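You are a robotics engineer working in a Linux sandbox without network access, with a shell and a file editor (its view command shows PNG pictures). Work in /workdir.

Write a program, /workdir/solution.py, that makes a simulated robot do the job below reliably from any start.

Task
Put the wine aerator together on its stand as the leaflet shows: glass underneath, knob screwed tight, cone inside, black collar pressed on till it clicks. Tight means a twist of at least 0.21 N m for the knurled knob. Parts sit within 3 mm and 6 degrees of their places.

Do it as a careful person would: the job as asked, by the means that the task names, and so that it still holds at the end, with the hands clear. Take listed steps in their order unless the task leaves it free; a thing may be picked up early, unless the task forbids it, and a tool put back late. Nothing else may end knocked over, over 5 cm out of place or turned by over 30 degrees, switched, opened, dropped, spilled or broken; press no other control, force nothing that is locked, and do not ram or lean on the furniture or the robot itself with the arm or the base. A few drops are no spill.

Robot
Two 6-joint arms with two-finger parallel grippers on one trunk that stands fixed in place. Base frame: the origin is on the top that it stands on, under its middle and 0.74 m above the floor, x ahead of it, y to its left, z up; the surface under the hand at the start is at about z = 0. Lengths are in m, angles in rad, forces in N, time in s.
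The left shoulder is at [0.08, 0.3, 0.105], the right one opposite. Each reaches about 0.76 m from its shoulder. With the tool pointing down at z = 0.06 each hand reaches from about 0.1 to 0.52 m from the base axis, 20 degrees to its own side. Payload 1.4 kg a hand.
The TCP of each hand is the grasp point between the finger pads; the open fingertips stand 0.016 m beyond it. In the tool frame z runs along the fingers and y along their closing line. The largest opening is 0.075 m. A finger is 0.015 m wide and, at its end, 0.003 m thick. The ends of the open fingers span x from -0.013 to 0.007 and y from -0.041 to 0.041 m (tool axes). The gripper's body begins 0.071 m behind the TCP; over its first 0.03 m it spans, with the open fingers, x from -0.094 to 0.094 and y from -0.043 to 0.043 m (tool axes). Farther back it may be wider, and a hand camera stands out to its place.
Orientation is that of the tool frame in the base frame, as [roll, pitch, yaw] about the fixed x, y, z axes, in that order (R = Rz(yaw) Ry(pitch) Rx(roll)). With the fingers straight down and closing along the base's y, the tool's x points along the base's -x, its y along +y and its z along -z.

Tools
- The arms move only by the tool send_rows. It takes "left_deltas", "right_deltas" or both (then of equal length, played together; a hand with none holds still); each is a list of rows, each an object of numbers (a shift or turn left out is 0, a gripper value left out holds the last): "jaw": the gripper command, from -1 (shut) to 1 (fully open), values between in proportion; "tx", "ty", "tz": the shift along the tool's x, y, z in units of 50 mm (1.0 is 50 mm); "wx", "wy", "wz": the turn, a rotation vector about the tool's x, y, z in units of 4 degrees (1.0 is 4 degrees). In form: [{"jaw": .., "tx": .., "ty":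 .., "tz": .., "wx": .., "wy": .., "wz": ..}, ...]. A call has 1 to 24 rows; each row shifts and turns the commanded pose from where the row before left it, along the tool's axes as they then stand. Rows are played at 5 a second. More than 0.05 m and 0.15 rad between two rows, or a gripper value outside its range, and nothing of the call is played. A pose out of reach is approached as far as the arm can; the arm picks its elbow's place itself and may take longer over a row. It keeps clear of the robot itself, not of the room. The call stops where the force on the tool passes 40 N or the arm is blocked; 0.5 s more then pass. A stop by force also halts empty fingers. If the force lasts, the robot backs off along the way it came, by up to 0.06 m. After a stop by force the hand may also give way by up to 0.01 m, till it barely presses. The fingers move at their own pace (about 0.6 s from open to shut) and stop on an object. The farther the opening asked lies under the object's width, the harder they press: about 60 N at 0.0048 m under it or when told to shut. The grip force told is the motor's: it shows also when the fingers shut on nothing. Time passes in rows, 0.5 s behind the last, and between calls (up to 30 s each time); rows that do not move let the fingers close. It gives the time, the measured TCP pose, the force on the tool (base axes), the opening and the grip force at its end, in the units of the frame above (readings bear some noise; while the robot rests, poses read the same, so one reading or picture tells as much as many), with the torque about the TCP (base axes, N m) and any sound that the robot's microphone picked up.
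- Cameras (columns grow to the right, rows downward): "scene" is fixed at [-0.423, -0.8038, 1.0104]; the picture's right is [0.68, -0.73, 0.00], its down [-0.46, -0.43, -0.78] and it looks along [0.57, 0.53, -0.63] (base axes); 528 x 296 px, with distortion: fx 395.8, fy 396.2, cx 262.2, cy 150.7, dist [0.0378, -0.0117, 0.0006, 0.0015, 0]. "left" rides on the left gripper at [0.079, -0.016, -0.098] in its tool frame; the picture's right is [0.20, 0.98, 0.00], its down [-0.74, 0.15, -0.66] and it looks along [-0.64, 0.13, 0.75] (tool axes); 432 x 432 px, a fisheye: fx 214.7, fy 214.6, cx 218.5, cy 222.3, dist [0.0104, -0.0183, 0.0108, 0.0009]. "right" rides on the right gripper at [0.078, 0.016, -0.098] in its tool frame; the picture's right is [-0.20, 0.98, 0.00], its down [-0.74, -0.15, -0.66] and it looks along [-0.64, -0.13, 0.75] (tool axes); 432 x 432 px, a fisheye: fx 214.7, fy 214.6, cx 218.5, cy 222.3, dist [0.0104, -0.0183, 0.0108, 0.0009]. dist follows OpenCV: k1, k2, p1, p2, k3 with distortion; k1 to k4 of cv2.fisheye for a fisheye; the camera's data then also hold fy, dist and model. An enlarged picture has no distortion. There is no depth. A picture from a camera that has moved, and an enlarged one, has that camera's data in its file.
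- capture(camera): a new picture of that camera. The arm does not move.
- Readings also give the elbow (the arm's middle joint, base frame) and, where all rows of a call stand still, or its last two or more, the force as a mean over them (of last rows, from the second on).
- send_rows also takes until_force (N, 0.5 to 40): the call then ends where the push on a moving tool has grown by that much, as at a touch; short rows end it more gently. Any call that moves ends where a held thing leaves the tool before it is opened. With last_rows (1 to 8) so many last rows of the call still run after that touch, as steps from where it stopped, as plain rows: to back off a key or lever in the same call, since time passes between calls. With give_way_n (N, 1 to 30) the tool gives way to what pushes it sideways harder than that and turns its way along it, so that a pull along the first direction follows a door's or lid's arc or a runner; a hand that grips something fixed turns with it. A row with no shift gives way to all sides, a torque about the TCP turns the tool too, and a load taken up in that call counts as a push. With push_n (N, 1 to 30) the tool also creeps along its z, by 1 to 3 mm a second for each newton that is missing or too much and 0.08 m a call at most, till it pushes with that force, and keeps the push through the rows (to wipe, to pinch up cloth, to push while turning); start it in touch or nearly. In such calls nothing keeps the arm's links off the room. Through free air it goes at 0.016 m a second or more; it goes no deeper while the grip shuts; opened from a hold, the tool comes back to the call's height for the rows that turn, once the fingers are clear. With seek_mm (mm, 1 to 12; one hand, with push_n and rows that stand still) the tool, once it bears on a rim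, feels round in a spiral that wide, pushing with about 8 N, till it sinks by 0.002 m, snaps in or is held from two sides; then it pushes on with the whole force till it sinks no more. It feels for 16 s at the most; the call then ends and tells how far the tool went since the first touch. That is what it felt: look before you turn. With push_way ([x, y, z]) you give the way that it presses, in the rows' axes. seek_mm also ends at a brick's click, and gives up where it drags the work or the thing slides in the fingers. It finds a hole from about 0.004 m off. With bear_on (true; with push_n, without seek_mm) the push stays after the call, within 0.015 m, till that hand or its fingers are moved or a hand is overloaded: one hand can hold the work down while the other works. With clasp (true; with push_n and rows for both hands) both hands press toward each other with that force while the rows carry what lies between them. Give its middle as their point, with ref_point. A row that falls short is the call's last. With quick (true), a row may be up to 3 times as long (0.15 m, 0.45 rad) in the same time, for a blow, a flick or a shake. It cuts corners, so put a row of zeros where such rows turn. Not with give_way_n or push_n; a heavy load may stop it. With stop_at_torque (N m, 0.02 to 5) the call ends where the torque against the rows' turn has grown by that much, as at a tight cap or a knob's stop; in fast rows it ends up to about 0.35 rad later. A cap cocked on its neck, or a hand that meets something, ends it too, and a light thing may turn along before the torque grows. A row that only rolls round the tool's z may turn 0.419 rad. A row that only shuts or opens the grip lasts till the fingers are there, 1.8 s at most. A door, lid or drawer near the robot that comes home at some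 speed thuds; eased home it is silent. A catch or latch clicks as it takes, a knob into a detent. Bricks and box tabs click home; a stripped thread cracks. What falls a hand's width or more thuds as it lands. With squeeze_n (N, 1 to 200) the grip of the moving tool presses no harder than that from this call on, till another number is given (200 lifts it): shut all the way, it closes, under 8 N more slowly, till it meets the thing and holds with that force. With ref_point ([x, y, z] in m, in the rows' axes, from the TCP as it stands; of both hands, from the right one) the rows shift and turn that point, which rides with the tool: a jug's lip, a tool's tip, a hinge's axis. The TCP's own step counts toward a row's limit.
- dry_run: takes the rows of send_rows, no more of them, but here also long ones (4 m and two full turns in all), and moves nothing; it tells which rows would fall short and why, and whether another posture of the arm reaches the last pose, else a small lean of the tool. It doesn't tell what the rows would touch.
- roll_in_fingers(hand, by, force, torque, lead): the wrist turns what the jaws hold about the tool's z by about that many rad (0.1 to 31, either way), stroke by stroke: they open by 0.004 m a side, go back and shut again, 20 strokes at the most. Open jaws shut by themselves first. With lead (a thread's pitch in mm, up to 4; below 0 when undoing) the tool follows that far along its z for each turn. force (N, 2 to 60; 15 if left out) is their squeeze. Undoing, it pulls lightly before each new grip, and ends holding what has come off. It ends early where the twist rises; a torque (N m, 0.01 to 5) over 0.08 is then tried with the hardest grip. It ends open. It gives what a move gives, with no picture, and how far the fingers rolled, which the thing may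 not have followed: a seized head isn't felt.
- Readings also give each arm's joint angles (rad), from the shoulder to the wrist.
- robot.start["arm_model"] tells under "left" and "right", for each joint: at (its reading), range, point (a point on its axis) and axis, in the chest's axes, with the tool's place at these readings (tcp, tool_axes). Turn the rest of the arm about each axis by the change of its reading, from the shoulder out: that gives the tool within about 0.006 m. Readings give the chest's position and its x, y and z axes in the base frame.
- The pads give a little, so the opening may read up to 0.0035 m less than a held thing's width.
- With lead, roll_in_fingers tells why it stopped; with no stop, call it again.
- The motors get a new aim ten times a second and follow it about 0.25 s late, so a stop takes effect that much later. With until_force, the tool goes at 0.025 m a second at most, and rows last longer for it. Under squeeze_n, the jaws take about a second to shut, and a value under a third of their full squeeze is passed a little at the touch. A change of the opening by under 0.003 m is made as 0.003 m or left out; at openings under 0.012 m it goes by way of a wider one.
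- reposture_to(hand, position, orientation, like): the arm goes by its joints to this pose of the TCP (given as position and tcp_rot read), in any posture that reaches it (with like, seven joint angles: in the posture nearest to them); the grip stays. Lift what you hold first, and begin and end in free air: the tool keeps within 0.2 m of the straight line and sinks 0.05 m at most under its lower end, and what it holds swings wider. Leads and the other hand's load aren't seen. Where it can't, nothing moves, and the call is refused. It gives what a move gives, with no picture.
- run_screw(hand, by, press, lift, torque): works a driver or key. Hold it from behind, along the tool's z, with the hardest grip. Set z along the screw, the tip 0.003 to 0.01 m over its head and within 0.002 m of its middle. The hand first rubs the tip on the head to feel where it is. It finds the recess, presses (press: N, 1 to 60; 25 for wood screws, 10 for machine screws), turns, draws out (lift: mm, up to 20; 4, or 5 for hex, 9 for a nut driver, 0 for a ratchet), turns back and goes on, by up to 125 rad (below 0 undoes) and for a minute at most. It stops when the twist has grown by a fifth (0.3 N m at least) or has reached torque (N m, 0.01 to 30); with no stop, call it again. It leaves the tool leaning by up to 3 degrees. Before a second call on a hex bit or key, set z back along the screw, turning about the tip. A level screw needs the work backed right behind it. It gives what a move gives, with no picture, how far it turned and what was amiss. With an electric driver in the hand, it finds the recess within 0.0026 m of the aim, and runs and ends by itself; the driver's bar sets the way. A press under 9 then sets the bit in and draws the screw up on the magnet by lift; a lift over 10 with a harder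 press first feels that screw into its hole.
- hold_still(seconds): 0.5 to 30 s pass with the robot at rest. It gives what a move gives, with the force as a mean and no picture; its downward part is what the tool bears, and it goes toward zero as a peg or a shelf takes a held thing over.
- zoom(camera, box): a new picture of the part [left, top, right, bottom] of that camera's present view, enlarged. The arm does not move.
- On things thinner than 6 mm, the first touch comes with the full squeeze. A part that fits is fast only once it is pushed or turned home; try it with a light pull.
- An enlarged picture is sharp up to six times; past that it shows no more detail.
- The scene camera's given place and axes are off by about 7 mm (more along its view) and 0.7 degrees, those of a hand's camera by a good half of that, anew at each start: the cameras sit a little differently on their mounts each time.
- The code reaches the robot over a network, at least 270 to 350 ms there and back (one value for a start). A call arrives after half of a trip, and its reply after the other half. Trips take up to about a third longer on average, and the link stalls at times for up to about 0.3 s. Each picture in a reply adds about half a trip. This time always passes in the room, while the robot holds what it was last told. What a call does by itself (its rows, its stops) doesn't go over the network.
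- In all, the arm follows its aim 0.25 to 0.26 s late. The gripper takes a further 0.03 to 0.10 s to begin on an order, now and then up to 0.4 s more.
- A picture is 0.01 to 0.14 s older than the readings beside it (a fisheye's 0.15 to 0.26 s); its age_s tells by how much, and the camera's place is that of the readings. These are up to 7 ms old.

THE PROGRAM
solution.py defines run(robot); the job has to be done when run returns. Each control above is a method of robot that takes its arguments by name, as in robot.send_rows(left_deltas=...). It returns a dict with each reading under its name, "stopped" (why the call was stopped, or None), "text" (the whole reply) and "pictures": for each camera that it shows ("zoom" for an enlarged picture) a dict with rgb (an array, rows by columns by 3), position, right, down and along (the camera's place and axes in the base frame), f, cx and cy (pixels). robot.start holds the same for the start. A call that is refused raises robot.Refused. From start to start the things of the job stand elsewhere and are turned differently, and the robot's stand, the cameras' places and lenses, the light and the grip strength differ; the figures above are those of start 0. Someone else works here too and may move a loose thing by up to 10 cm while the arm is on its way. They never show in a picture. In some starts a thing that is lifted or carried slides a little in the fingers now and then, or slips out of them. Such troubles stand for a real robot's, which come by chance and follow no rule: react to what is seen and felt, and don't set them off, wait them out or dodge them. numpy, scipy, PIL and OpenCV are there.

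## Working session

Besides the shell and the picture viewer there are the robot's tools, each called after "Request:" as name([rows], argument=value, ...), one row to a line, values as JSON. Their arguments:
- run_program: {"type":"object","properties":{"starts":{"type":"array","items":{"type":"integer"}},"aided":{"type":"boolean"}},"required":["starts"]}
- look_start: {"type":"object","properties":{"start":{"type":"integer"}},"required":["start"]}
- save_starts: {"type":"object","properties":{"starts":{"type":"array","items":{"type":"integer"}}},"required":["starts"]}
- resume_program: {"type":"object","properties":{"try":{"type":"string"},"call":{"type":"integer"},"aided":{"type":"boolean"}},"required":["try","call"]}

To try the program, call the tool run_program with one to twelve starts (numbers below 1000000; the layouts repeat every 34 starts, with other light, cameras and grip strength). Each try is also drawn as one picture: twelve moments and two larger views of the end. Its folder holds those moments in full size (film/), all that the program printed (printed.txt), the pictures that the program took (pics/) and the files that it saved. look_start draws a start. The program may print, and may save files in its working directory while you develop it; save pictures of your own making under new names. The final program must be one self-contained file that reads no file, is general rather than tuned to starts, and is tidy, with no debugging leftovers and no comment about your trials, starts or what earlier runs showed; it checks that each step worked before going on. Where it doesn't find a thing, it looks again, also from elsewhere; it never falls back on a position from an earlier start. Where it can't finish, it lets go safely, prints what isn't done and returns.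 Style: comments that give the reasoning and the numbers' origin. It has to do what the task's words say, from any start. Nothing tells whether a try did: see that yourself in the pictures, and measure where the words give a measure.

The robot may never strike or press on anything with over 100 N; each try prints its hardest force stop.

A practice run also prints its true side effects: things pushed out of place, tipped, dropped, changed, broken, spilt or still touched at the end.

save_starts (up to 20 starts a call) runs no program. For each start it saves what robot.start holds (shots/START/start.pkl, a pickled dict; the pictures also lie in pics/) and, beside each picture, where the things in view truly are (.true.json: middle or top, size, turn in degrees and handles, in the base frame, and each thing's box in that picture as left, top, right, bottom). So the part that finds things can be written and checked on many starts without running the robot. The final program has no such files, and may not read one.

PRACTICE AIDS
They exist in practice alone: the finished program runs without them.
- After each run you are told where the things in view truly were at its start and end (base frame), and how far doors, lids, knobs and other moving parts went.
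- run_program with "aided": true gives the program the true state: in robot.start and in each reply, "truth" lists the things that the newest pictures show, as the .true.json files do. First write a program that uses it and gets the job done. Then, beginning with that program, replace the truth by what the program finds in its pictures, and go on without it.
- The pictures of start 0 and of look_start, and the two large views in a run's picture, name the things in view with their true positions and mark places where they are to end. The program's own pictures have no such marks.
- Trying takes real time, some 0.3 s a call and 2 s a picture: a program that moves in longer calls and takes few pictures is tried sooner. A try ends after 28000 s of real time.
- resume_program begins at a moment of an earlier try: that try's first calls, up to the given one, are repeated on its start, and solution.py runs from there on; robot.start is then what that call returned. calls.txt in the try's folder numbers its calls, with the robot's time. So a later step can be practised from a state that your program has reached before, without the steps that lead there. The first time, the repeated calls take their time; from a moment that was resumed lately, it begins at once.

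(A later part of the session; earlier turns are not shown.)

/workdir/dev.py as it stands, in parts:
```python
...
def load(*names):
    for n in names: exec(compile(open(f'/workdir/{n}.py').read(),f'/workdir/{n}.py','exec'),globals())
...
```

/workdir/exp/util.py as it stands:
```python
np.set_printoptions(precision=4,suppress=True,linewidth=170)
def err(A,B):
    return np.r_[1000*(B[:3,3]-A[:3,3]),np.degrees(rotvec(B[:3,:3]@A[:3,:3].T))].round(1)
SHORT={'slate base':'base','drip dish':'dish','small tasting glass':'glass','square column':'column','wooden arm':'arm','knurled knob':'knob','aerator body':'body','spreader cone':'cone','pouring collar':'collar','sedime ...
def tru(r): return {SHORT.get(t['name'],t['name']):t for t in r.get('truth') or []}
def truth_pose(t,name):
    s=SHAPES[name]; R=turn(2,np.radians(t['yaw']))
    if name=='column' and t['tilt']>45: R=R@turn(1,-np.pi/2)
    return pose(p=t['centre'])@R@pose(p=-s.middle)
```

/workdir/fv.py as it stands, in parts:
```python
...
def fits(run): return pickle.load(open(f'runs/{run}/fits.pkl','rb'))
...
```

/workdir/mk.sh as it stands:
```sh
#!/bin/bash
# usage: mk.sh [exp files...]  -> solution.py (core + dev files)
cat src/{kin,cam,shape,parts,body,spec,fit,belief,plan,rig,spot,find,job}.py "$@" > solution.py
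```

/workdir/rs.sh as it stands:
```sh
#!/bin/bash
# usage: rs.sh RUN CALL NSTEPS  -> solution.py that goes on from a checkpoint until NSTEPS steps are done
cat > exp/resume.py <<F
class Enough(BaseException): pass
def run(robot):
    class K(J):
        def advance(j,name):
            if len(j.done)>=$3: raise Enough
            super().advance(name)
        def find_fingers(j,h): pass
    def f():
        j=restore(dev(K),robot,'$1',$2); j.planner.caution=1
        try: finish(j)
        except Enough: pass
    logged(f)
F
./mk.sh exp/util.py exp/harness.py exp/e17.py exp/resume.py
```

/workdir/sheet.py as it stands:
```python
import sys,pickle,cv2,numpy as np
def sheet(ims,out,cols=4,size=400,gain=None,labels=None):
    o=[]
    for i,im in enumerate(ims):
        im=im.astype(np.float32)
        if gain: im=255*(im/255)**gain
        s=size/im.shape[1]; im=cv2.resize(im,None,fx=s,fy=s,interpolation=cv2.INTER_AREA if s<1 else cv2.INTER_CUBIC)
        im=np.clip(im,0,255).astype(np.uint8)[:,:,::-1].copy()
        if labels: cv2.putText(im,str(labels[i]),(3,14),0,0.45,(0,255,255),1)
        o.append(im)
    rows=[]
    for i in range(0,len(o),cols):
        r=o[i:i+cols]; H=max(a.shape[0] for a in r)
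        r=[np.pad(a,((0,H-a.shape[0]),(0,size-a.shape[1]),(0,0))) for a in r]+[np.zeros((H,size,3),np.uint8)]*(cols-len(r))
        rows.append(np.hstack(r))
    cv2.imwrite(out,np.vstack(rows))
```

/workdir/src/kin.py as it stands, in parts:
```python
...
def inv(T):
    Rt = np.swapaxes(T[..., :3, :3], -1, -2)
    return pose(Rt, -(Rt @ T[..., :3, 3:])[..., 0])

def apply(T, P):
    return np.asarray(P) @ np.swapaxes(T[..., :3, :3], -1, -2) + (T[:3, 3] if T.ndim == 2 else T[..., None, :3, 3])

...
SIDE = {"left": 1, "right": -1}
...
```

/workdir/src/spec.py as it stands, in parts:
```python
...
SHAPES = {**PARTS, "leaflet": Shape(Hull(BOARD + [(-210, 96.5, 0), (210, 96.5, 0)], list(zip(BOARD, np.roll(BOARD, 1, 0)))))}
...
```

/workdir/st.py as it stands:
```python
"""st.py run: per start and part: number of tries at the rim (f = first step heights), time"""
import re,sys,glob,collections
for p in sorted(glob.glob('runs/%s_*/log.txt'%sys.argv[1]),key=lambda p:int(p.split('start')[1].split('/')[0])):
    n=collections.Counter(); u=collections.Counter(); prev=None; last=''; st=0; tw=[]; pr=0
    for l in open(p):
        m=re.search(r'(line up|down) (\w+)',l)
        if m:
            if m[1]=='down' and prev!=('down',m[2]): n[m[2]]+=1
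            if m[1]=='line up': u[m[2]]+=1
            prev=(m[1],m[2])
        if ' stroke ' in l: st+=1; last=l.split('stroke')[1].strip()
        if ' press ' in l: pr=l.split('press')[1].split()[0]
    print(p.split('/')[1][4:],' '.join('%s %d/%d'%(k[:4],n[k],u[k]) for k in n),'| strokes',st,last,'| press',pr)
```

Request:
resume_program(try="040_start23", call=244, aided=true)

```text
start 23: the program ran to its end; ended at 500 s after 45 calls; force stops 0; side effects: none; picture: runs/041_start23/film.png
truly, at the start (base frame, m): slate base middle [0.348, -0.109, 0.03], turned -90.0 degrees; drip dish middle [0.407, 0.156, 0.009], turned -170.0 degrees; small tasting glass middle [0.383, -0.558, 0.037], turned 122.0 degrees; square column middle [0.288, 0.153, 0.01], turned 74.0 degrees; wooden arm middle [0.15, 0.159, 0.008], turned -69.0 degrees; aerator body middle [0.322, -0.353, 0.043], turned -19.0 degrees; spreader cone middle [0.255, -0.312, 0.023], turned 12.0 degrees; sediment sieve middle [0.534, -0.239, 0.012], turned -83.0 degrees; knurled knob middle [0.131, -0.025, 0.011], turned 108.0 degrees; pouring collar middle [0.113, -0.13, 0.022], turned -52.0 degrees; wine aerator leaflet middle [0.598, 0.067, 0.133], turned -84.0 degrees
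truly, at the end (base frame, m): slate base middle [0.348, -0.109, 0.03], turned -90.0 degrees; drip dish middle [0.348, -0.149, 0.029], turned -77.0 degrees; small tasting glass middle [0.348, -0.148, 0.061], turned 179.0 degrees; square column middle [0.348, -0.059, 0.1], turned -90.0 degrees; wooden arm middle [0.15, 0.159, 0.008], turned -69.0 degrees; aerator body middle [0.322, -0.353, 0.043], turned -19.0 degrees; spreader cone middle [0.255, -0.312, 0.023], turned 12.0 degrees; sediment sieve middle [0.534, -0.239, 0.012], turned -83.0 degrees; knurled knob middle [0.131, -0.025, 0.011], turned 108.0 degrees; pouring collar middle [0.113, -0.13, 0.022], turned -52.0 degrees; wine aerator leaflet middle [0.598, 0.067, 0.133], turned -84.0 degrees
Trouble: the column has shifted in the fingers
286  498s cpu   7 seated? column [ 0.   0.1 -0.1] [ 0.2  0.1 -0.1]
289  498s cpu   7 DONE 3 ['arm 365.0mm 0deg', 'knob 275.3mm 0deg', 'body 236.2mm 0deg', 'cone 95.0mm 0deg', 'collar 315.4mm 0deg',
```

```bash
cd /workdir && cut -c1-170 runs/041_start23/log.txt | head -30
```

```text
244  395s cpu   1 plan column 4.4 left False
      fit0@250 left column q=0.37 m=0.3 n=283 move [ 1.4 -1.5  0.2 -0.1 -0.2 -0.3] vs truth [ 7. -2.  1.]
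      fit1@252 left column q=0.40 m=1.0 n=315 move [0.4 0.6 0.6 0.  0.2 0.1] vs truth [ 7. -1.  1.]
      fit2@254 left column q=0.40 m=0.7 n=325 move [ 0.1 -0.8 -0.2  0.1  0.1 -0.1] vs truth [ 7. -2. -0.]
      fit3@257 left column q=0.04 m=1.6 n=170 move [-1.5  0.2 -3.1 -1.5  0.3  0.7] vs truth [ 7.  1. 11.]
      fit4@257 left column q=0.25 m=5.6 n=170 move [-0.2 -1.9 -9.8  0.3 -0.1 -0.3] vs truth [ 7. -1.  1.]
Trouble: the column has shifted in the fingers
257  433s cpu   2 plan column 2.9 left False
      fit5@261 left column q=0.43 m=1.2 n=215 move [ 0.4 -1.8  0.8 -0.5  0.   0. ] vs truth [ 5. -7.  1.]
      fit6@262 left base q=0.43 m=1.3 n=346 move [-0.8 -3.5  0.7 -0.1  0.2 -0.2] vs truth [ 4. -7.  2.]
      fit7@263 scene base q=0.44 m=0.4 n=783 move [-0.4  0.7  1.1  0.  -0.1 -0. ] vs truth [ 6. -4. -2.]
      fit8@264 right base q=0.62 m=3.2 n=182 move [-6.  -4.3 -3.9 -0.5  0.6  0.3] vs truth [-0. -6. -4.]
      fit9@266 left base q=0.45 m=2.2 n=533 move [ 0.1 -1.4  0.7 -0.3  0.3  0. ] vs truth [ 5. -5.  2.]
      fit10@266 left column q=0.46 m=0.0 n=130 move [ 0.  -0.  -0.   0.   0.1  0.1] vs truth [ 5. -4. -0.]
      fit11@267 scene base q=0.45 m=0.2 n=775 move [-0.1 -0.1  0.2  0.1 -0.1 -0.1] vs truth [ 6. -4. -2.]
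      fit12@267 scene column q=0.35 m=0.1 n=234 move [-0.1  0.4  0.   0.3  0.   0. ] vs truth [ 4. -4.  1.]
      fit13@268 right base q=0.60 m=0.5 n=55 move [ 0.3  0.3 -0.4 -0.1  0.3  0.1] vs truth [ 6. -2. -1.]
      fit14@268 right column q=0.52 m=1.5 n=238 move [ 0.3  0.9 -0.1 -0.2  0.3  0.1] vs truth [ 5. -4.  0.]
268  453s cpu   4 line up column [ 0.8 -2.1  1.4] [-0.6 -0.1 -0.4]
      fit15@270 left base q=0.46 m=0.8 n=543 move [ 0.3 -0.4  0.1 -0.1  0.1 -0.2] vs truth [ 5. -4.  1.]
      fit16@270 left column q=0.50 m=0.0 n=130 move [-0.  -0.1 -0.1 -0.   0.   0.1] vs truth [ 5. -4. -0.]
      fit17@271 scene base q=0.46 m=0.3 n=776 move [ 0.   0.2  0.1 -0.  -0.1 -0. ] vs truth [ 6. -4. -1.]
      fit18@271 scene column q=0.34 m=0.1 n=233 move [-0.2  0.1 -0.   0.1  0.   0. ] vs truth [ 4. -4.  1.]
      fit19@272 right base q=0.61 m=0.2 n=48 move [ 0.1  0.  -0.2 -0.1  0.1  0.1] vs truth [ 5. -2. -0.]
      fit20@272 right column q=0.52 m=0.4 n=251 move [-0.   0.3  0.  -0.1  0.   0.2] vs truth [ 5. -4.  1.]
272  459s cpu   5 line up column [-0.1  0.3  0.2] [-0.2 -0.1 -0. ]
      fit21@274 left base q=0.48 m=0.4 n=479 move [ 1.4  0.   0.2 -0.   0.1  0.4] vs truth [ 6. -4.  1.]
      fit22@274 left column q=0.46 m=0.1 n=132 move [-0.1  0.2 -0.   0.   0.1 -0. ] vs truth [ 5. -3. -0.]
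274  466s cpu   5 down column 34.0 0 [ 1.4 -1.3 37.5] [-0.4 -0.6 -0.3]
      fit23@276 left base q=0.50 m=0.4 n=493 move [ 1.3  0.5 -0.3  0.   0.2  0.3] vs truth [ 6. -4.  1.]
```

```bash
cd /workdir && export OMP_NUM_THREADS=1; cat > t38.py <<'E'
"""true in-hand shifts: truth centre against the believed hand pose, for held parts, first look after the pick and later"""
from dev import *
import glob
for p in sorted(glob.glob('runs/%s_*/fits.pkl'%sys.argv[1])):
    F=pickle.load(open(p,'rb')); o=[]; prev=None; k=0
    for i,f in enumerate(F):
        n=f['name']; h=f['parent'].get(n)
        if h in SIDE and f['view']['camera']==h and f['q']>.2 and n!='glass':
            H=f['hands'][h][0]; c=apply(inv(H)@f['T'],SHAPES[n].middle)
            if prev is None or prev[0]!=n or i-prev[2]>25: prev=(n,apply(inv(H)@f['T0'],SHAPES[n].middle),i); k=0
            d=(c-prev[1])@H[:3,:3].T*1000
            if np.linalg.norm(d)>2.5: o.append('%s look%d call%d %s'%(n,k,f['call'],d.round(0)))
            prev=(n,c,i); k+=1
    if o: print(p[5:-9],*o,sep=' | ')
E
python t38.py 030; python t38.py 040; grep -h -B6 "left the tool" runs/030_*/log.txt | grep "plan\|left the tool\|fit" | cut -c1-150 | tail -30
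```

```text
030_start1 | column look2 call231 [ 16. -12.  -7.] | column look4 call235 [-2. -4.  1.] | column look5 call239 [ 2.  4. -1.]
030_start10 | column look2 call219 [  6. -24.  -3.] | column look52 call396 [ 1. -1.  4.] | column look54 call400 [-3.  2. -1.] | column look55 call405 [ 3. -1.  2.]
030_start11 | arm look2 call242 [  2.   3. -24.]
030_start2 | arm look2 call370 [-5. -3. 23.] | collar look2 call810 [-1.  3. -0.]
030_start3 | column look2 call169 [11. 14.  5.] | body look1 call537 [ 0. -0. -5.] | sieve look1 call668 [-0. -0. -4.]
030_start4 | column look2 call166 [1. 6. 2.] | column look62 call356 [-0. -2. -4.] | column look63 call375 [ -1.  -1. -10.] | column look64 call379 [ 0.  5. -1.] | column look65 call384 [-0. -2.  3.] | column look123 call560 [-1. -1. -3.] | column look124 call575 [ 0. 20. 12.] | column look179 call752 [ 1.  0. -4.]
030_start5 | cone look0 call609 [ 0. -0. -4.]
030_start6 | arm look2 call226 [-2. -1.  8.]
030_start7 | collar look0 call654 [ 2. -1.  0.]
030_start8 | column look1 call176 [-2.  3. -1.] | column look4 call185 [  2.  -3. -10.]
030_start9 | column look2 call243 [  6.   5. -30.] | arm look2 call298 [ 5. 31.  7.] | body look2 call634 [-7. 19. -9.]
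040_start12 | sieve look2 call679 [-7. -3. -7.]
040_start15 | arm look1 call243 [-1.  1. -4.] | body look0 call547 [ 0. -0.  3.] | collar look7 call650 [-3.  3.  1.]
040_start19 | arm look2 call246 [-13. -91.  18.]
040_start22 | arm look0 call309 [ 0. -1. -3.] | arm look2 call334 [16. 97.  8.] | sieve look1 call772 [ 0. -0. -5.]
      fit134@270 right knob q=0.39 m=0.8 n=412 move [ 2.2  0.8  0.6  0.4  0.1 -0.1] vs truth [3. 4. 1.]
      fit135@272 right knob q=0.40 m=0.2 n=502 move [ 0.   0.2 -0.   0.2  0.  -0. ] vs truth [ 2.  4. -0.]
      fit136@274 right knob q=0.39 m=0.5 n=543 move [-0.4  0.7  0.5  0.2  0.   0. ] vs truth [2. 4. 0.]
      fit137@276 right knob q=0.41 m=4.4 n=583 move [-1.1  0.7 -0.   0.  -0.1  0.1] vs truth [ 1.  4. -0.]
      fit138@278 right knob q=0.41 m=1.0 n=592 move [-0.1  0.5  0.   0.   0.   0. ] vs truth [ 2.  4. -0.]
      fit139@281 right knob q=0.56 m=1.1 n=460 move [ 0.6  0.7 -1.4  0.2  0.3 -0. ] vs truth [2. 3. 0.]
   TEXT 282 heard: thud | stopped in row 9 (right hand): the held thing left the tool; the commanded pose is now the measured one
Trouble: the right arm stopped: stopped in row 9 (right hand): the held thing left the tool; the commanded pose is now the measured one
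```

```bash
cd /workdir
./mk.sh exp/util.py exp/harness.py exp/e17.py && python -c "import solution"
```

```text
(no output)
```

Request:
run_program(starts=[24,25,26,27,28,29,30,31,32,33,47,35], aided=true)

```text
start 24: the program ran to its end; ended at 1669 s after 679 calls; force stops 0; side effects: none; picture: runs/042_start24/film.png
truly, at the start (base frame, m): slate base middle [0.386, 0.097, 0.03], turned 176.0 degrees; drip dish middle [0.3, 0.403, 0.009], turned 167.0 degrees; small tasting glass middle [0.234, -0.144, 0.037], turned -173.0 degrees; square column middle [0.143, 0.225, 0.01], turned 88.0 degrees; wooden arm middle [0.179, -0.003, 0.008], turned -57.0 degrees; aerator body middle [0.258, -0.279, 0.043], turned 37.0 degrees; spreader cone middle [0.347, -0.178, 0.023], turned 77.0 degrees; sediment sieve middle [0.27, -0.443, 0.012], turned 110.0 degrees; knurled knob middle [0.222, 0.158, 0.011], turned 62.0 degrees; pouring collar middle [0.387, -0.073, 0.022], turned -65.0 degrees; wine aerator leaflet middle [0.634, 0.313, 0.133], turned -81.0 degrees
truly, at the end (base frame, m): slate base middle [0.386, 0.097, 0.03], turned 176.0 degrees; drip dish middle [0.346, 0.101, 0.029], turned 126.0 degrees; small tasting glass middle [0.346, 0.1, 0.061], turned -137.0 degrees; square column middle [0.435, 0.093, 0.1], turned -4.0 degrees; wooden arm middle [0.386, 0.097, 0.158], turned 175.0 degrees; aerator body middle [0.345, 0.1, 0.159], turned 97.0 degrees; sediment sieve middle [0.344, 0.1, 0.237], turned -109.0 degrees; knurled knob middle [0.434, 0.093, 0.178], turned 22.0 degrees; pouring collar middle [0.344, 0.1, 0.216], turned -54.0 degrees
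Trouble: the glass has shifted in the fingers
The aerator is put together.
679 1667s cpu 130 DONE 9 ['knob 2.2mm 1deg']

start 25: the program ran to its end; ended at 1648 s after 714 calls; force stops 0; side effects: none; picture: runs/042_start25/film.png
truly, at the start (base frame, m): slate base middle [0.347, 0.026, 0.03], turned -88.0 degrees; drip dish middle [0.3, 0.428, 0.009], turned 164.0 degrees; small tasting glass middle [0.418, 0.307, 0.037], turned -82.0 degrees; square column middle [0.484, 0.171, 0.01], turned 63.0 degrees; wooden arm middle [0.55, 0.39, 0.008], turned 46.0 degrees; spreader cone middle [0.206, 0.14, 0.023], turned -61.0 degrees; sediment sieve middle [0.188, -0.138, 0.012], turned -62.0 degrees; knurled knob middle [0.488, -0.045, 0.011], turned 20.0 degrees; pouring collar middle [0.299, 0.273, 0.022], turned 92.0 degrees; wine aerator leaflet middle [0.802, 0.192, 0.133], turned -138.0 degrees
truly, at the end (base frame, m): slate base middle [0.347, 0.026, 0.03], turned -88.0 degrees; drip dish middle [0.348, -0.014, 0.029], turned 116.0 degrees; small tasting glass middle [0.349, -0.015, 0.061], turned -127.0 degrees; square column middle [0.345, 0.076, 0.1], turned 2.0 degrees; wooden arm middle [0.347, 0.026, 0.158], turned -88.0 degrees; aerator body middle [0.349, -0.015, 0.159], turned -78.0 degrees; sediment sieve middle [0.349, -0.015, 0.237], turned -42.0 degrees; knurled knob middle [0.345, 0.075, 0.178], turned 27.0 degrees; pouring collar middle [0.349, -0.015, 0.216], turned 64.0 degrees
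Trouble: the cone is not where it was
The aerator is put together.
714 1646s cpu 121 DONE 9 []

start 26: the program ran to its end; ended at 2494 s after 1513 calls; force stops 0; side effects: none; picture: runs/042_start26/film.png
truly, at the start (base frame, m): slate base middle [0.319, -0.078, 0.03], turned 103.0 degrees; drip dish middle [0.378, 0.264, 0.009], turned -62.0 degrees; small tasting glass middle [0.565, -0.279, 0.037], turned -36.0 degrees; square column middle [0.269, 0.157, 0.01], turned 98.0 degrees; wooden arm middle [0.076, 0.13, 0.008], turned 15.0 degrees; aerator body middle [0.165, -0.14, 0.043], turned -32.0 degrees; spreader cone middle [0.278, -0.526, 0.023], turned 77.0 degrees; sediment sieve middle [0.361, -0.413, 0.012], turned -160.0 degrees; knurled knob middle [0.42, 0.1, 0.011], turned 61.0 degrees; pouring collar middle [0.416, -0.247, 0.022], turned 149.0 degrees; wine aerator leaflet middle [0.559, 0.257, 0.133], turned -90.0 degrees
truly, at the end (base frame, m): slate base middle [0.319, -0.078, 0.03], turned 103.0 degrees; drip dish middle [0.31, -0.039, 0.029], turned -115.0 degrees; small tasting glass middle [0.311, -0.039, 0.061], turned -4.0 degrees; square column middle [0.331, -0.126, 0.1], turned -77.0 degrees; wooden arm middle [0.32, -0.078, 0.158], turned 103.0 degrees; aerator body middle [0.311, -0.037, 0.159], turned 1.0 degrees; sediment sieve middle [0.361, -0.413, 0.012], turned -160.0 degrees; knurled knob middle [0.33, -0.125, 0.178], turned 49.0 degrees; pouring collar middle [0.416, -0.247, 0.022], turned 149.0 degrees
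Trouble: not found: cone
Trouble: the dish is not where it was
Trouble: the glass can't be lined up with its seat
Trouble: the right arm stopped: stopped in row 4 (right hand): the held thing left the tool; the commanded pose is now the measure
Not done: cone, collar, sieve.
1513 2493s cpu 277 DONE 6 ['body 2.3mm 1deg', 'cone 518.6mm 0deg', 'collar 304.6mm 0deg', 'sieve 177.7mm 0deg']

start 27: the program ran to its end; ended at 1790 s after 758 calls; force stops 0; side effects: none; picture: runs/042_start27/film.png
truly, at the start (base frame, m): slate base middle [0.308, 0.001, 0.03], turned 52.0 degrees; drip dish middle [0.416, 0.262, 0.009], turned -53.0 degrees; small tasting glass middle [0.447, -0.255, 0.037], turned 16.0 degrees; square column middle [0.258, 0.233, 0.01], turned 87.0 degrees; wooden arm middle [0.326, 0.249, 0.008], turned -93.0 degrees; aerator body middle [0.124, -0.085, 0.043], turned 115.0 degrees; spreader cone middle [0.443, -0.179, 0.023], turned -122.0 degrees; sediment sieve middle [0.234, -0.374, 0.012], turned -33.0 degrees; knurled knob middle [0.156, 0.211, 0.011], turned 92.0 degrees; pouring collar middle [0.231, -0.197, 0.022], turned 49.0 degrees; wine aerator leaflet middle [0.632, 0.214, 0.133], turned -99.0 degrees
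truly, at the end (base frame, m): slate base middle [0.308, 0.001, 0.03], turned 52.0 degrees; drip dish middle [0.333, 0.032, 0.029], turned -82.0 degrees; small tasting glass middle [0.334, 0.033, 0.061], turned 65.0 degrees; square column middle [0.277, -0.038, 0.1], turned -38.0 degrees; wooden arm middle [0.309, 0.0, 0.158], turned 51.0 degrees; aerator body middle [0.335, 0.032, 0.159], turned 164.0 degrees; sediment sieve middle [0.335, 0.034, 0.237], turned 110.0 degrees; knurled knob middle [0.278, -0.038, 0.178], turned 12.0 degrees; pouring collar middle [0.335, 0.033, 0.216], turned 83.0 degrees
Trouble: the left arm stopped: stopped in row 12 (left hand): the held thing left the tool; the commanded pose is now the measured
The aerator is put together.
758 1789s cpu 142 DONE 9 ['body 2.4mm 1deg']

start 28: the program ran to its end; ended at 1637 s after 755 calls; force stops 0; side effects: none; picture: runs/042_start28/film.png
truly, at the start (base frame, m): slate base middle [0.362, 0.028, 0.03], turned -68.0 degrees; drip dish middle [0.19, 0.147, 0.009], turned -47.0 degrees; small tasting glass middle [0.18, -0.438, 0.037], turned 60.0 degrees; square column middle [0.314, 0.246, 0.01], turned 71.0 degrees; wooden arm middle [0.421, 0.303, 0.008], turned 72.0 degrees; aerator body middle [0.393, -0.257, 0.043], turned 165.0 degrees; spreader cone middle [0.489, -0.156, 0.023], turned 64.0 degrees; sediment sieve middle [0.205, -0.312, 0.012], turned -83.0 degrees; knurled knob middle [0.176, -0.039, 0.011], turned 99.0 degrees; pouring collar middle [0.249, -0.217, 0.022], turned -96.0 degrees; wine aerator leaflet middle [0.622, 0.249, 0.133], turned -93.0 degrees
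truly, at the end (base frame, m): slate base middle [0.362, 0.029, 0.03], turned -68.0 degrees; drip dish middle [0.377, -0.009, 0.029], turned -79.0 degrees; small tasting glass middle [0.378, -0.008, 0.061], turned 177.0 degrees; square column middle [0.344, 0.074, 0.1], turned -68.0 degrees; wooden arm middle [0.362, 0.029, 0.158], turned -68.0 degrees; aerator body middle [0.377, -0.009, 0.159], turned -167.0 degrees; sediment sieve middle [0.377, -0.01, 0.237], turned -29.0 degrees; knurled knob middle [0.344, 0.074, 0.178], turned 122.0 degrees; pouring collar middle [0.377, -0.01, 0.216], turned -71.0 degrees
Trouble: the glass is not where it was
The aerator is put together.
755 1635s cpu 129 DONE 9 []

start 29: the program ran to its end; ended at 1829 s after 718 calls; force stops 0; side effects: none; picture: runs/042_start29/film.png
truly, at the start (base frame, m): slate base middle [0.225, 0.139, 0.03], turned 35.0 degrees; drip dish middle [0.121, 0.455, 0.009], turned -94.0 degrees; small tasting glass middle [0.433, 0.234, 0.037], turned 152.0 degrees; square column middle [0.235, 0.412, 0.01], turned 94.0 degrees; wooden arm middle [0.39, 0.426, 0.008], turned 9.0 degrees; aerator body middle [0.437, -0.117, 0.043], turned 58.0 degrees; spreader cone middle [0.12, -0.1, 0.023], turned -19.0 degrees; sediment sieve middle [0.383, 0.094, 0.012], turned -168.0 degrees; knurled knob middle [0.506, 0.128, 0.011], turned 167.0 degrees; pouring collar middle [0.267, -0.056, 0.022], turned 45.0 degrees; wine aerator leaflet middle [0.616, 0.518, 0.133], turned -95.0 degrees
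truly, at the end (base frame, m): slate base middle [0.225, 0.139, 0.03], turned 35.0 degrees; drip dish middle [0.258, 0.163, 0.029], turned -149.0 degrees; small tasting glass middle [0.258, 0.161, 0.061], turned -176.0 degrees; wooden arm middle [0.226, 0.138, 0.158], turned 34.0 degrees; aerator body middle [0.26, 0.161, 0.159], turned 101.0 degrees; sediment sieve middle [0.261, 0.16, 0.237], turned -152.0 degrees; knurled knob middle [0.185, 0.111, 0.177], turned 101.0 degrees; pouring collar middle [0.26, 0.161, 0.216], turned 95.0 degrees
The aerator is put together.
718 1827s cpu 125 DONE 9 ['body 2.4mm 1deg']

start 30: the program ran to its end; ended at 1568 s after 617 calls; force stops 0; side effects: none; picture: runs/042_start30/film.png
truly, at the start (base frame, m): slate base middle [0.228, -0.128, 0.03], turned -83.0 degrees; drip dish middle [0.307, 0.102, 0.009], turned -83.0 degrees; small tasting glass middle [0.436, -0.063, 0.037], turned 14.0 degrees; square column middle [0.216, 0.083, 0.01], turned 77.0 degrees; wooden arm middle [0.416, 0.277, 0.008], turned -175.0 degrees; aerator body middle [0.357, -0.132, 0.043], turned 68.0 degrees; spreader cone middle [0.439, -0.241, 0.023], turned 27.0 degrees; sediment sieve middle [0.353, -0.423, 0.012], turned 15.0 degrees; knurled knob middle [0.464, 0.167, 0.011], turned -131.0 degrees; pouring collar middle [0.347, -0.027, 0.022], turned -152.0 degrees; wine aerator leaflet middle [0.64, 0.071, 0.133], turned -94.0 degrees
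truly, at the end (base frame, m): slate base middle [0.228, -0.128, 0.03], turned -84.0 degrees; drip dish middle [0.233, -0.167, 0.029], turned -110.0 degrees; small tasting glass middle [0.233, -0.168, 0.061], turned -9.0 degrees; square column middle [0.222, -0.078, 0.1], turned -84.0 degrees; wooden arm middle [0.228, -0.128, 0.158], turned -84.0 degrees; aerator body middle [0.232, -0.168, 0.159], turned 63.0 degrees; sediment sieve middle [0.233, -0.168, 0.237], turned 68.0 degrees; knurled knob middle [0.223, -0.079, 0.178], turned 172.0 degrees; pouring collar middle [0.232, -0.168, 0.216], turned -169.0 degrees; wine aerator leaflet middle [0.64, 0.071, 0.133], turned -94.0 degrees
The aerator is put together.
617 1566s cpu 110 DONE 9 []

start 31: the program ran to its end; ended at 1858 s after 800 calls; force stops 0; side effects: none; picture: runs/042_start31/film.png
truly, at the start (base frame, m): slate base middle [0.173, -0.007, 0.03], turned 171.0 degrees; drip dish middle [0.338, 0.227, 0.009], turned -31.0 degrees; small tasting glass middle [0.253, -0.337, 0.037], turned 9.0 degrees; square column middle [0.197, 0.164, 0.01], turned 87.0 degrees; wooden arm middle [0.428, -0.12, 0.008], turned -177.0 degrees; aerator body middle [0.199, -0.16, 0.043], turned 169.0 degrees; spreader cone middle [0.324, -0.063, 0.023], turned 173.0 degrees; sediment sieve middle [0.303, -0.248, 0.012], turned 82.0 degrees; knurled knob middle [0.002, 0.114, 0.011], turned -151.0 degrees; pouring collar middle [0.362, 0.059, 0.022], turned -8.0 degrees; wine aerator leaflet middle [0.571, 0.274, 0.133], turned -90.0 degrees
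truly, at the end (base frame, m): slate base middle [0.173, -0.007, 0.03], turned 171.0 degrees; drip dish middle [0.134, -0.001, 0.029], turned -85.0 degrees; small tasting glass middle [0.134, 0.001, 0.061], turned 55.0 degrees; square column middle [0.222, -0.014, 0.1], turned -99.0 degrees; wooden arm middle [0.173, -0.006, 0.158], turned 171.0 degrees; aerator body middle [0.132, 0.0, 0.159], turned 145.0 degrees; sediment sieve middle [0.131, 0.001, 0.237], turned 65.0 degrees; knurled knob middle [0.221, -0.014, 0.178], turned 95.0 degrees; pouring collar middle [0.132, 0.0, 0.216], turned -47.0 degrees; wine aerator leaflet middle [0.571, 0.274, 0.133], turned -90.0 degrees
Trouble: the left arm stopped: stopped in row 9 (left hand): the held thing left the tool; the commanded pose is now the measured 
The aerator is put together.
800 1856s cpu 135 DONE 9 []

start 32: the program ran to its end; ended at 1890 s after 784 calls; force stops 0; side effects: none; picture: runs/042_start32/film.png
truly, at the start (base frame, m): slate base middle [0.292, 0.071, 0.03], turned 10.0 degrees; drip dish middle [0.114, 0.123, 0.009], turned -108.0 degrees; small tasting glass middle [0.41, -0.284, 0.037], turned -2.0 degrees; square column middle [0.294, 0.277, 0.01], turned 96.0 degrees; wooden arm middle [0.304, 0.518, 0.008], turned 26.0 degrees; aerator body middle [0.323, -0.131, 0.043], turned 89.0 degrees; spreader cone middle [0.173, -0.036, 0.023], turned -91.0 degrees; sediment sieve middle [0.412, -0.142, 0.012], turned -162.0 degrees; knurled knob middle [0.457, 0.149, 0.011], turned -134.0 degrees; pouring collar middle [0.22, -0.286, 0.022], turned -92.0 degrees; wine aerator leaflet middle [0.632, 0.374, 0.133], turned -86.0 degrees
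truly, at the end (base frame, m): slate base middle [0.292, 0.071, 0.03], turned 10.0 degrees; drip dish middle [0.332, 0.078, 0.029], turned -94.0 degrees; small tasting glass middle [0.332, 0.079, 0.061], turned 48.0 degrees; square column middle [0.243, 0.063, 0.1], turned 100.0 degrees; wooden arm middle [0.292, 0.071, 0.158], turned 9.0 degrees; aerator body middle [0.332, 0.078, 0.159], turned 102.0 degrees; sediment sieve middle [0.333, 0.078, 0.237], turned -134.0 degrees; knurled knob middle [0.244, 0.063, 0.178], turned -179.0 degrees; pouring collar middle [0.333, 0.078, 0.216], turned -57.0 degrees
Trouble: the left hand does not get round the sieve
Trouble: the right arm stopped: stopped in row 12 (right hand): the held thing left the tool; the commanded pose is now the measur
The aerator is put together.
784 1888s cpu 151 DONE 9 []

start 33: the program ran to its end; ended at 1595 s after 681 calls; force stops 0; side effects: none; picture: runs/042_start33/film.png
truly, at the start (base frame, m): slate base middle [0.265, 0.113, 0.03], turned -12.0 degrees; drip dish middle [0.086, 0.146, 0.009], turned 107.0 degrees; small tasting glass middle [0.18, -0.176, 0.037], turned -104.0 degrees; square column middle [0.254, 0.297, 0.01], turned 93.0 degrees; wooden arm middle [0.325, 0.349, 0.008], turned -77.0 degrees; aerator body middle [0.292, -0.389, 0.043], turned 156.0 degrees; spreader cone middle [0.38, -0.02, 0.023], turned -109.0 degrees; sediment sieve middle [0.333, -0.128, 0.012], turned 13.0 degrees; knurled knob middle [0.414, 0.044, 0.011], turned 46.0 degrees; pouring collar middle [0.186, -0.06, 0.022], turned 139.0 degrees; wine aerator leaflet middle [0.589, 0.351, 0.133], turned -102.0 degrees
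truly, at the end (base frame, m): slate base middle [0.265, 0.113, 0.03], turned -12.0 degrees; drip dish middle [0.304, 0.104, 0.029], turned 109.0 degrees; small tasting glass middle [0.305, 0.103, 0.061], turned -66.0 degrees; square column middle [0.216, 0.123, 0.1], turned -12.0 degrees; wooden arm middle [0.265, 0.112, 0.158], turned -13.0 degrees; aerator body middle [0.305, 0.103, 0.159], turned -71.0 degrees; sediment sieve middle [0.305, 0.103, 0.237], turned 28.0 degrees; knurled knob middle [0.217, 0.123, 0.178], turned 52.0 degrees; pouring collar middle [0.305, 0.103, 0.216], turned 169.0 degrees
The aerator is put together.
681 1593s cpu 121 DONE 9 []

start 47: the program ran to its end; ended at 693 s after 535 calls; force stops 0; side effects: none; picture: runs/042_start47/film.png
truly, at the start (base frame, m): slate base middle [0.331, 0.032, 0.03], turned -40.0 degrees; drip dish middle [0.029, 0.157, 0.009], turned 104.0 degrees; small tasting glass middle [0.46, -0.213, 0.037], turned -37.0 degrees; square column middle [0.231, 0.246, 0.01], turned 91.0 degrees; wooden arm middle [0.352, 0.31, 0.008], turned 60.0 degrees; aerator body middle [0.365, -0.165, 0.043], turned 52.0 degrees; spreader cone middle [0.253, -0.286, 0.023], turned -70.0 degrees; sediment sieve middle [0.214, -0.133, 0.012], turned 96.0 degrees; knurled knob middle [0.152, 0.039, 0.011], turned -129.0 degrees; pouring collar middle [0.442, -0.34, 0.022], turned 36.0 degrees; wine aerator leaflet middle [0.555, 0.239, 0.133], turned -89.0 degrees
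truly, at the end (base frame, m): slate base middle [0.331, 0.032, 0.03], turned -40.0 degrees; drip dish middle [0.362, 0.007, 0.029], turned 133.0 degrees; small tasting glass middle [0.36, 0.019, 0.058], turned 16.0 degrees; square column middle [0.231, 0.246, 0.01], turned 91.0 degrees; wooden arm middle [0.352, 0.31, 0.008], turned 60.0 degrees; aerator body middle [0.365, -0.165, 0.043], turned 52.0 degrees; spreader cone middle [0.253, -0.286, 0.023], turned -70.0 degrees; sediment sieve middle [0.214, -0.133, 0.012], turned 96.0 degrees; knurled knob middle [0.152, 0.039, 0.011], turned -129.0 degrees; pouring collar middle [0.442, -0.34, 0.022], turned 36.0 degrees
Trouble: the left hand does not get round the glass
Trouble: the glass is not where it was
Trouble: no way is found to bring the glass to its place
Trouble: no way is found to bring the glass to its place
Not done: glass, column, arm, knob, body, cone, collar, sieve.
535  691s cpu 212 DONE 1 ['glass 12.7mm 68deg', 'column 211.9mm 90deg', 'arm 316.3mm 0deg', 'knob 219.1mm 0deg', 'body 207.0mm 0de

start 35: the program ran to its end; ended at 2194 s after 954 calls; force stops 0; side effects: none; picture: runs/042_start35/film.png
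truly, at the start (base frame, m): slate base middle [0.216, -0.221, 0.03], turned 55.0 degrees; drip dish middle [0.092, -0.086, 0.009], turned 3.0 degrees; small tasting glass middle [0.666, -0.433, 0.037], turned 134.0 degrees; square column middle [0.142, -0.001, 0.01], turned 144.0 degrees; wooden arm middle [0.215, 0.064, 0.008], turned -59.0 degrees; aerator body middle [0.472, -0.173, 0.043], turned 5.0 degrees; spreader cone middle [0.369, -0.143, 0.023], turned 68.0 degrees; sediment sieve middle [0.553, -0.228, 0.012], turned 155.0 degrees; knurled knob middle [0.323, -0.088, 0.011], turned -133.0 degrees; pouring collar middle [0.491, -0.018, 0.022], turned 166.0 degrees; wine aerator leaflet middle [0.388, 0.286, 0.133], turned -45.0 degrees
truly, at the end (base frame, m): slate base middle [0.199, -0.215, 0.03], turned 42.0 degrees; drip dish middle [0.229, -0.188, 0.029], turned 20.0 degrees; small tasting glass middle [0.23, -0.188, 0.061], turned 107.0 degrees; square column middle [0.162, -0.249, 0.1], turned -138.0 degrees; wooden arm middle [0.199, -0.216, 0.158], turned 41.0 degrees; aerator body middle [0.23, -0.189, 0.159], turned -10.0 degrees; sediment sieve middle [0.231, -0.19, 0.237], turned 172.0 degrees; knurled knob middle [0.163, -0.248, 0.178], turned 180.0 degrees; pouring collar middle [0.23, -0.189, 0.216], turned 111.0 degrees; wine aerator leaflet middle [0.388, 0.286, 0.133], turned -45.0 degrees
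The aerator is put together.
954 2193s cpu 207 DONE 9 []
```

```bash
cd /workdir
python st.py 042; for s in 26 47; do echo == $s; grep -n "Trouble\|MOVED\|FOUND\|TEXT\|plan \|seated" runs/042_start$s/log.txt | grep -v "FOUND.*None \[ *-\?[0-5]\. *-\?[0-5]\. " | cut -c1-190 | head -60; done
```

```text
start24 dish 1/3 glas 1/5 colu 1/3 arm 1/3 knob 1/3 body 1/3 cone 1/1 coll 1/3 siev 1/2 | strokes 22 True 145.5 -37 0.39 | press 24
start25 dish 1/3 glas 1/3 colu 1/4 arm 1/2 knob 1/2 body 1/5 cone 1/1 coll 1/4 siev 1/2 | strokes 23 True 145.9 33 0.34 | press 20
start26 dish 1/3 glas 3/17 colu 1/4 arm 1/2 knob 19/39 body 1/1 | strokes 22 True 145.9 -47 0.34 | press 0
start27 dish 1/5 glas 1/8 colu 1/4 arm 1/3 knob 1/4 body 1/3 cone 1/3 coll 1/3 siev 1/1 | strokes 23 True 146.3 23 0.4 | press 12
start28 dish 1/2 glas 1/5 colu 1/2 arm 1/4 knob 1/2 body 1/2 cone 1/1 coll 1/5 siev 1/1 | strokes 22 True 146.4 -37 0.37 | press 16
start29 dish 1/1 glas 1/4 colu 1/6 arm 1/2 knob 1/2 body 1/2 cone 1/3 coll 1/4 siev 1/4 | strokes 24 True 145.7 43 0.43 | press 16
start30 dish 1/4 glas 1/5 colu 1/1 arm 1/5 knob 1/4 body 1/1 cone 1/2 coll 1/3 siev 1/4 | strokes 22 True 146.3 -37 0.43 | press 16
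start31 dish 1/1 glas 2/6 colu 1/5 arm 1/3 knob 1/4 body 1/2 cone 1/2 coll 1/3 siev 1/3 | strokes 22 True 145.1 -37 0.34 | press 16
start32 dish 1/2 glas 1/5 colu 1/4 arm 1/3 knob 1/5 body 1/2 cone 1/3 coll 1/4 siev 1/1 | strokes 23 True 145.5 43 0.32 | press 12
start33 dish 1/2 glas 1/4 colu 1/6 arm 1/3 knob 1/5 body 1/1 cone 1/1 coll 1/3 siev 1/1 | strokes 23 True 145.4 43 0.34 | press 20
start35 dish 1/2 glas 1/5 colu 1/5 arm 1/3 knob 1/2 body 1/1 cone 1/2 coll 1/2 siev 1/2 | strokes 39 True 145.9 3 0.32 | press 16
start47 dish 1/1 glas 1/2 | strokes 0  | press 0
== 26
306:Trouble: not found: cone
429:705  570s cpu 142 FOUND cone None [ -2.  -6. -11.] tilt 107/0
430:705  570s cpu 146 plan dish 1.2 left False
432:   MOVED 712 dish [0.378, 0.264, 0.009] -> [0.388, 0.319, 0.009] -62.0 -60.0 tilt 0
437:Trouble: the dish is not where it was
447:729  619s cpu 150 FOUND dish None [-7. -2. -1.] tilt 0/0
448:729  619s cpu 150 plan dish 2.2 left False
483:765  705s cpu 158 seated? dish [-0.3 -0.2 -0.1] [-0.  -0.1  0. ]
484:765  705s cpu 158 plan glass 1.4 right False
532:809  811s cpu 166 seated? glass [-1.2 -2.   0.2] [-0.7 -0.4 -0. ]
533:809  811s cpu 167 plan glass 0.7 left False
591:Trouble: the glass can't be lined up with its seat
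592:855  914s cpu 176 plan glass 1.1 left False
644:889  979s cpu 184 seated? glass [-0.9 -0.4  0.2] [-0.2  0.5  0. ]
645:889  979s cpu 184 plan column 6.4 right False
652:   TEXT 907 stopped in row 4 (right hand): the held thing left the tool; the commanded pose is now the measured one
653:Trouble: the right arm stopped: stopped in row 4 (right hand): the held thing left the tool; the commanded pose is now the measured one
670:921 1028s cpu 190 FOUND column None [-7. -1. -0.] tilt 90/90
671:921 1028s cpu 192 plan column 7.8 left True
678:942 1101s cpu 193 plan column 4.1 left False
720:986 1199s cpu 200 seated? column [ 0.  -0.  -0.7] [-0.   0.1  1. ]
721:986 1199s cpu 201 plan arm 2.5 left False
754:1021 1276s cpu 207 seated? arm [ 0.4  0.2 -0.6] [-0.   1.6 -0.4]
755:1021 1276s cpu 208 plan knob 0.6 right False
860:Trouble: the knob stands on the rim of its seat
861:1111 1467s cpu 221 plan knob 0.9 right False
945:Trouble: the knob stands on the rim of its seat
948:1179 1611s cpu 232 plan knob 0.5 right False
1028:1242 1748s cpu 244 seated? knob [-0.3  0.  -0.3] [-0.4 -0.4  0. ]
1223:1465 2369s cpu 269 plan body 0.6 left False
1257:1507 2474s cpu 275 seated? body [-0.1 -0.3 -0.1] [-0.1  0.6  0. ]
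1258:Trouble: no way is found to bring the cone to its place
1259:Trouble: no way is found to bring the cone to its place
1260:Trouble: no way is found to bring the cone to its place
1261:Trouble: no way is found to bring the cone to its place
== 47
88: 98   58s cpu  28 FOUND arm None [48. 12.  0.] tilt 0/0
94: 98   58s cpu  28 FOUND leaflet None [11. -1. -0.] tilt 0/0
95: 98   58s cpu  34 plan dish 2.0 left False
116:127  162s cpu  39 seated? dish [ 0.5 -0.2  0.4] [ 0. -0. -0.]
117:127  162s cpu  40 plan glass 0.7 right False
147:161  245s cpu  45 seated? glass [0.  2.3 0.3] [ 0.6  0.  -0. ]
148:161  245s cpu  46 plan glass 0.7 left False
169:Trouble: the left hand does not get round the glass
170:182  298s cpu  51 seated? glass [ 9.9  4.3 -9.4] [-3.1 14.  -1.1]
171:182  298s cpu  51 plan glass 1.1 right False
175:   MOVED 189 glass [0.363, 0.009, 0.061] -> [0.361, 0.015, 0.065] 5.0 2.0 tilt 12
178:   MOVED 191 glass [0.361, 0.015, 0.065] -> [0.36, 0.019, 0.058] 2.0 15.0 tilt 68
183:   MOVED 194 glass [0.36, 0.019, 0.058] -> [0.363, 0.022, 0.058] 15.0 11.0 tilt 66
184:   MOVED 195 glass [0.363, 0.022, 0.058] -> [0.36, 0.019, 0.058] 11.0 16.0 tilt 68
185:Trouble: the glass is not where it was
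393:528  624s cpu 158 FOUND glass None [-124. -229.  -33.] tilt 88/68
394:Trouble: no way is found to bring the glass to its place
395:Trouble: no way is found to bring the glass to its place
396:Trouble: no way is found to bring the glass to its place
397:Trouble: no way is found to bring the glass to its place
398:Trouble: no way is found to bring the glass to its place
399:Trouble: no way is found to bring the glass to its place
400:Trouble: no way is found to bring the glass to its place
401:Trouble: no way is found to bring the glass to its place
```

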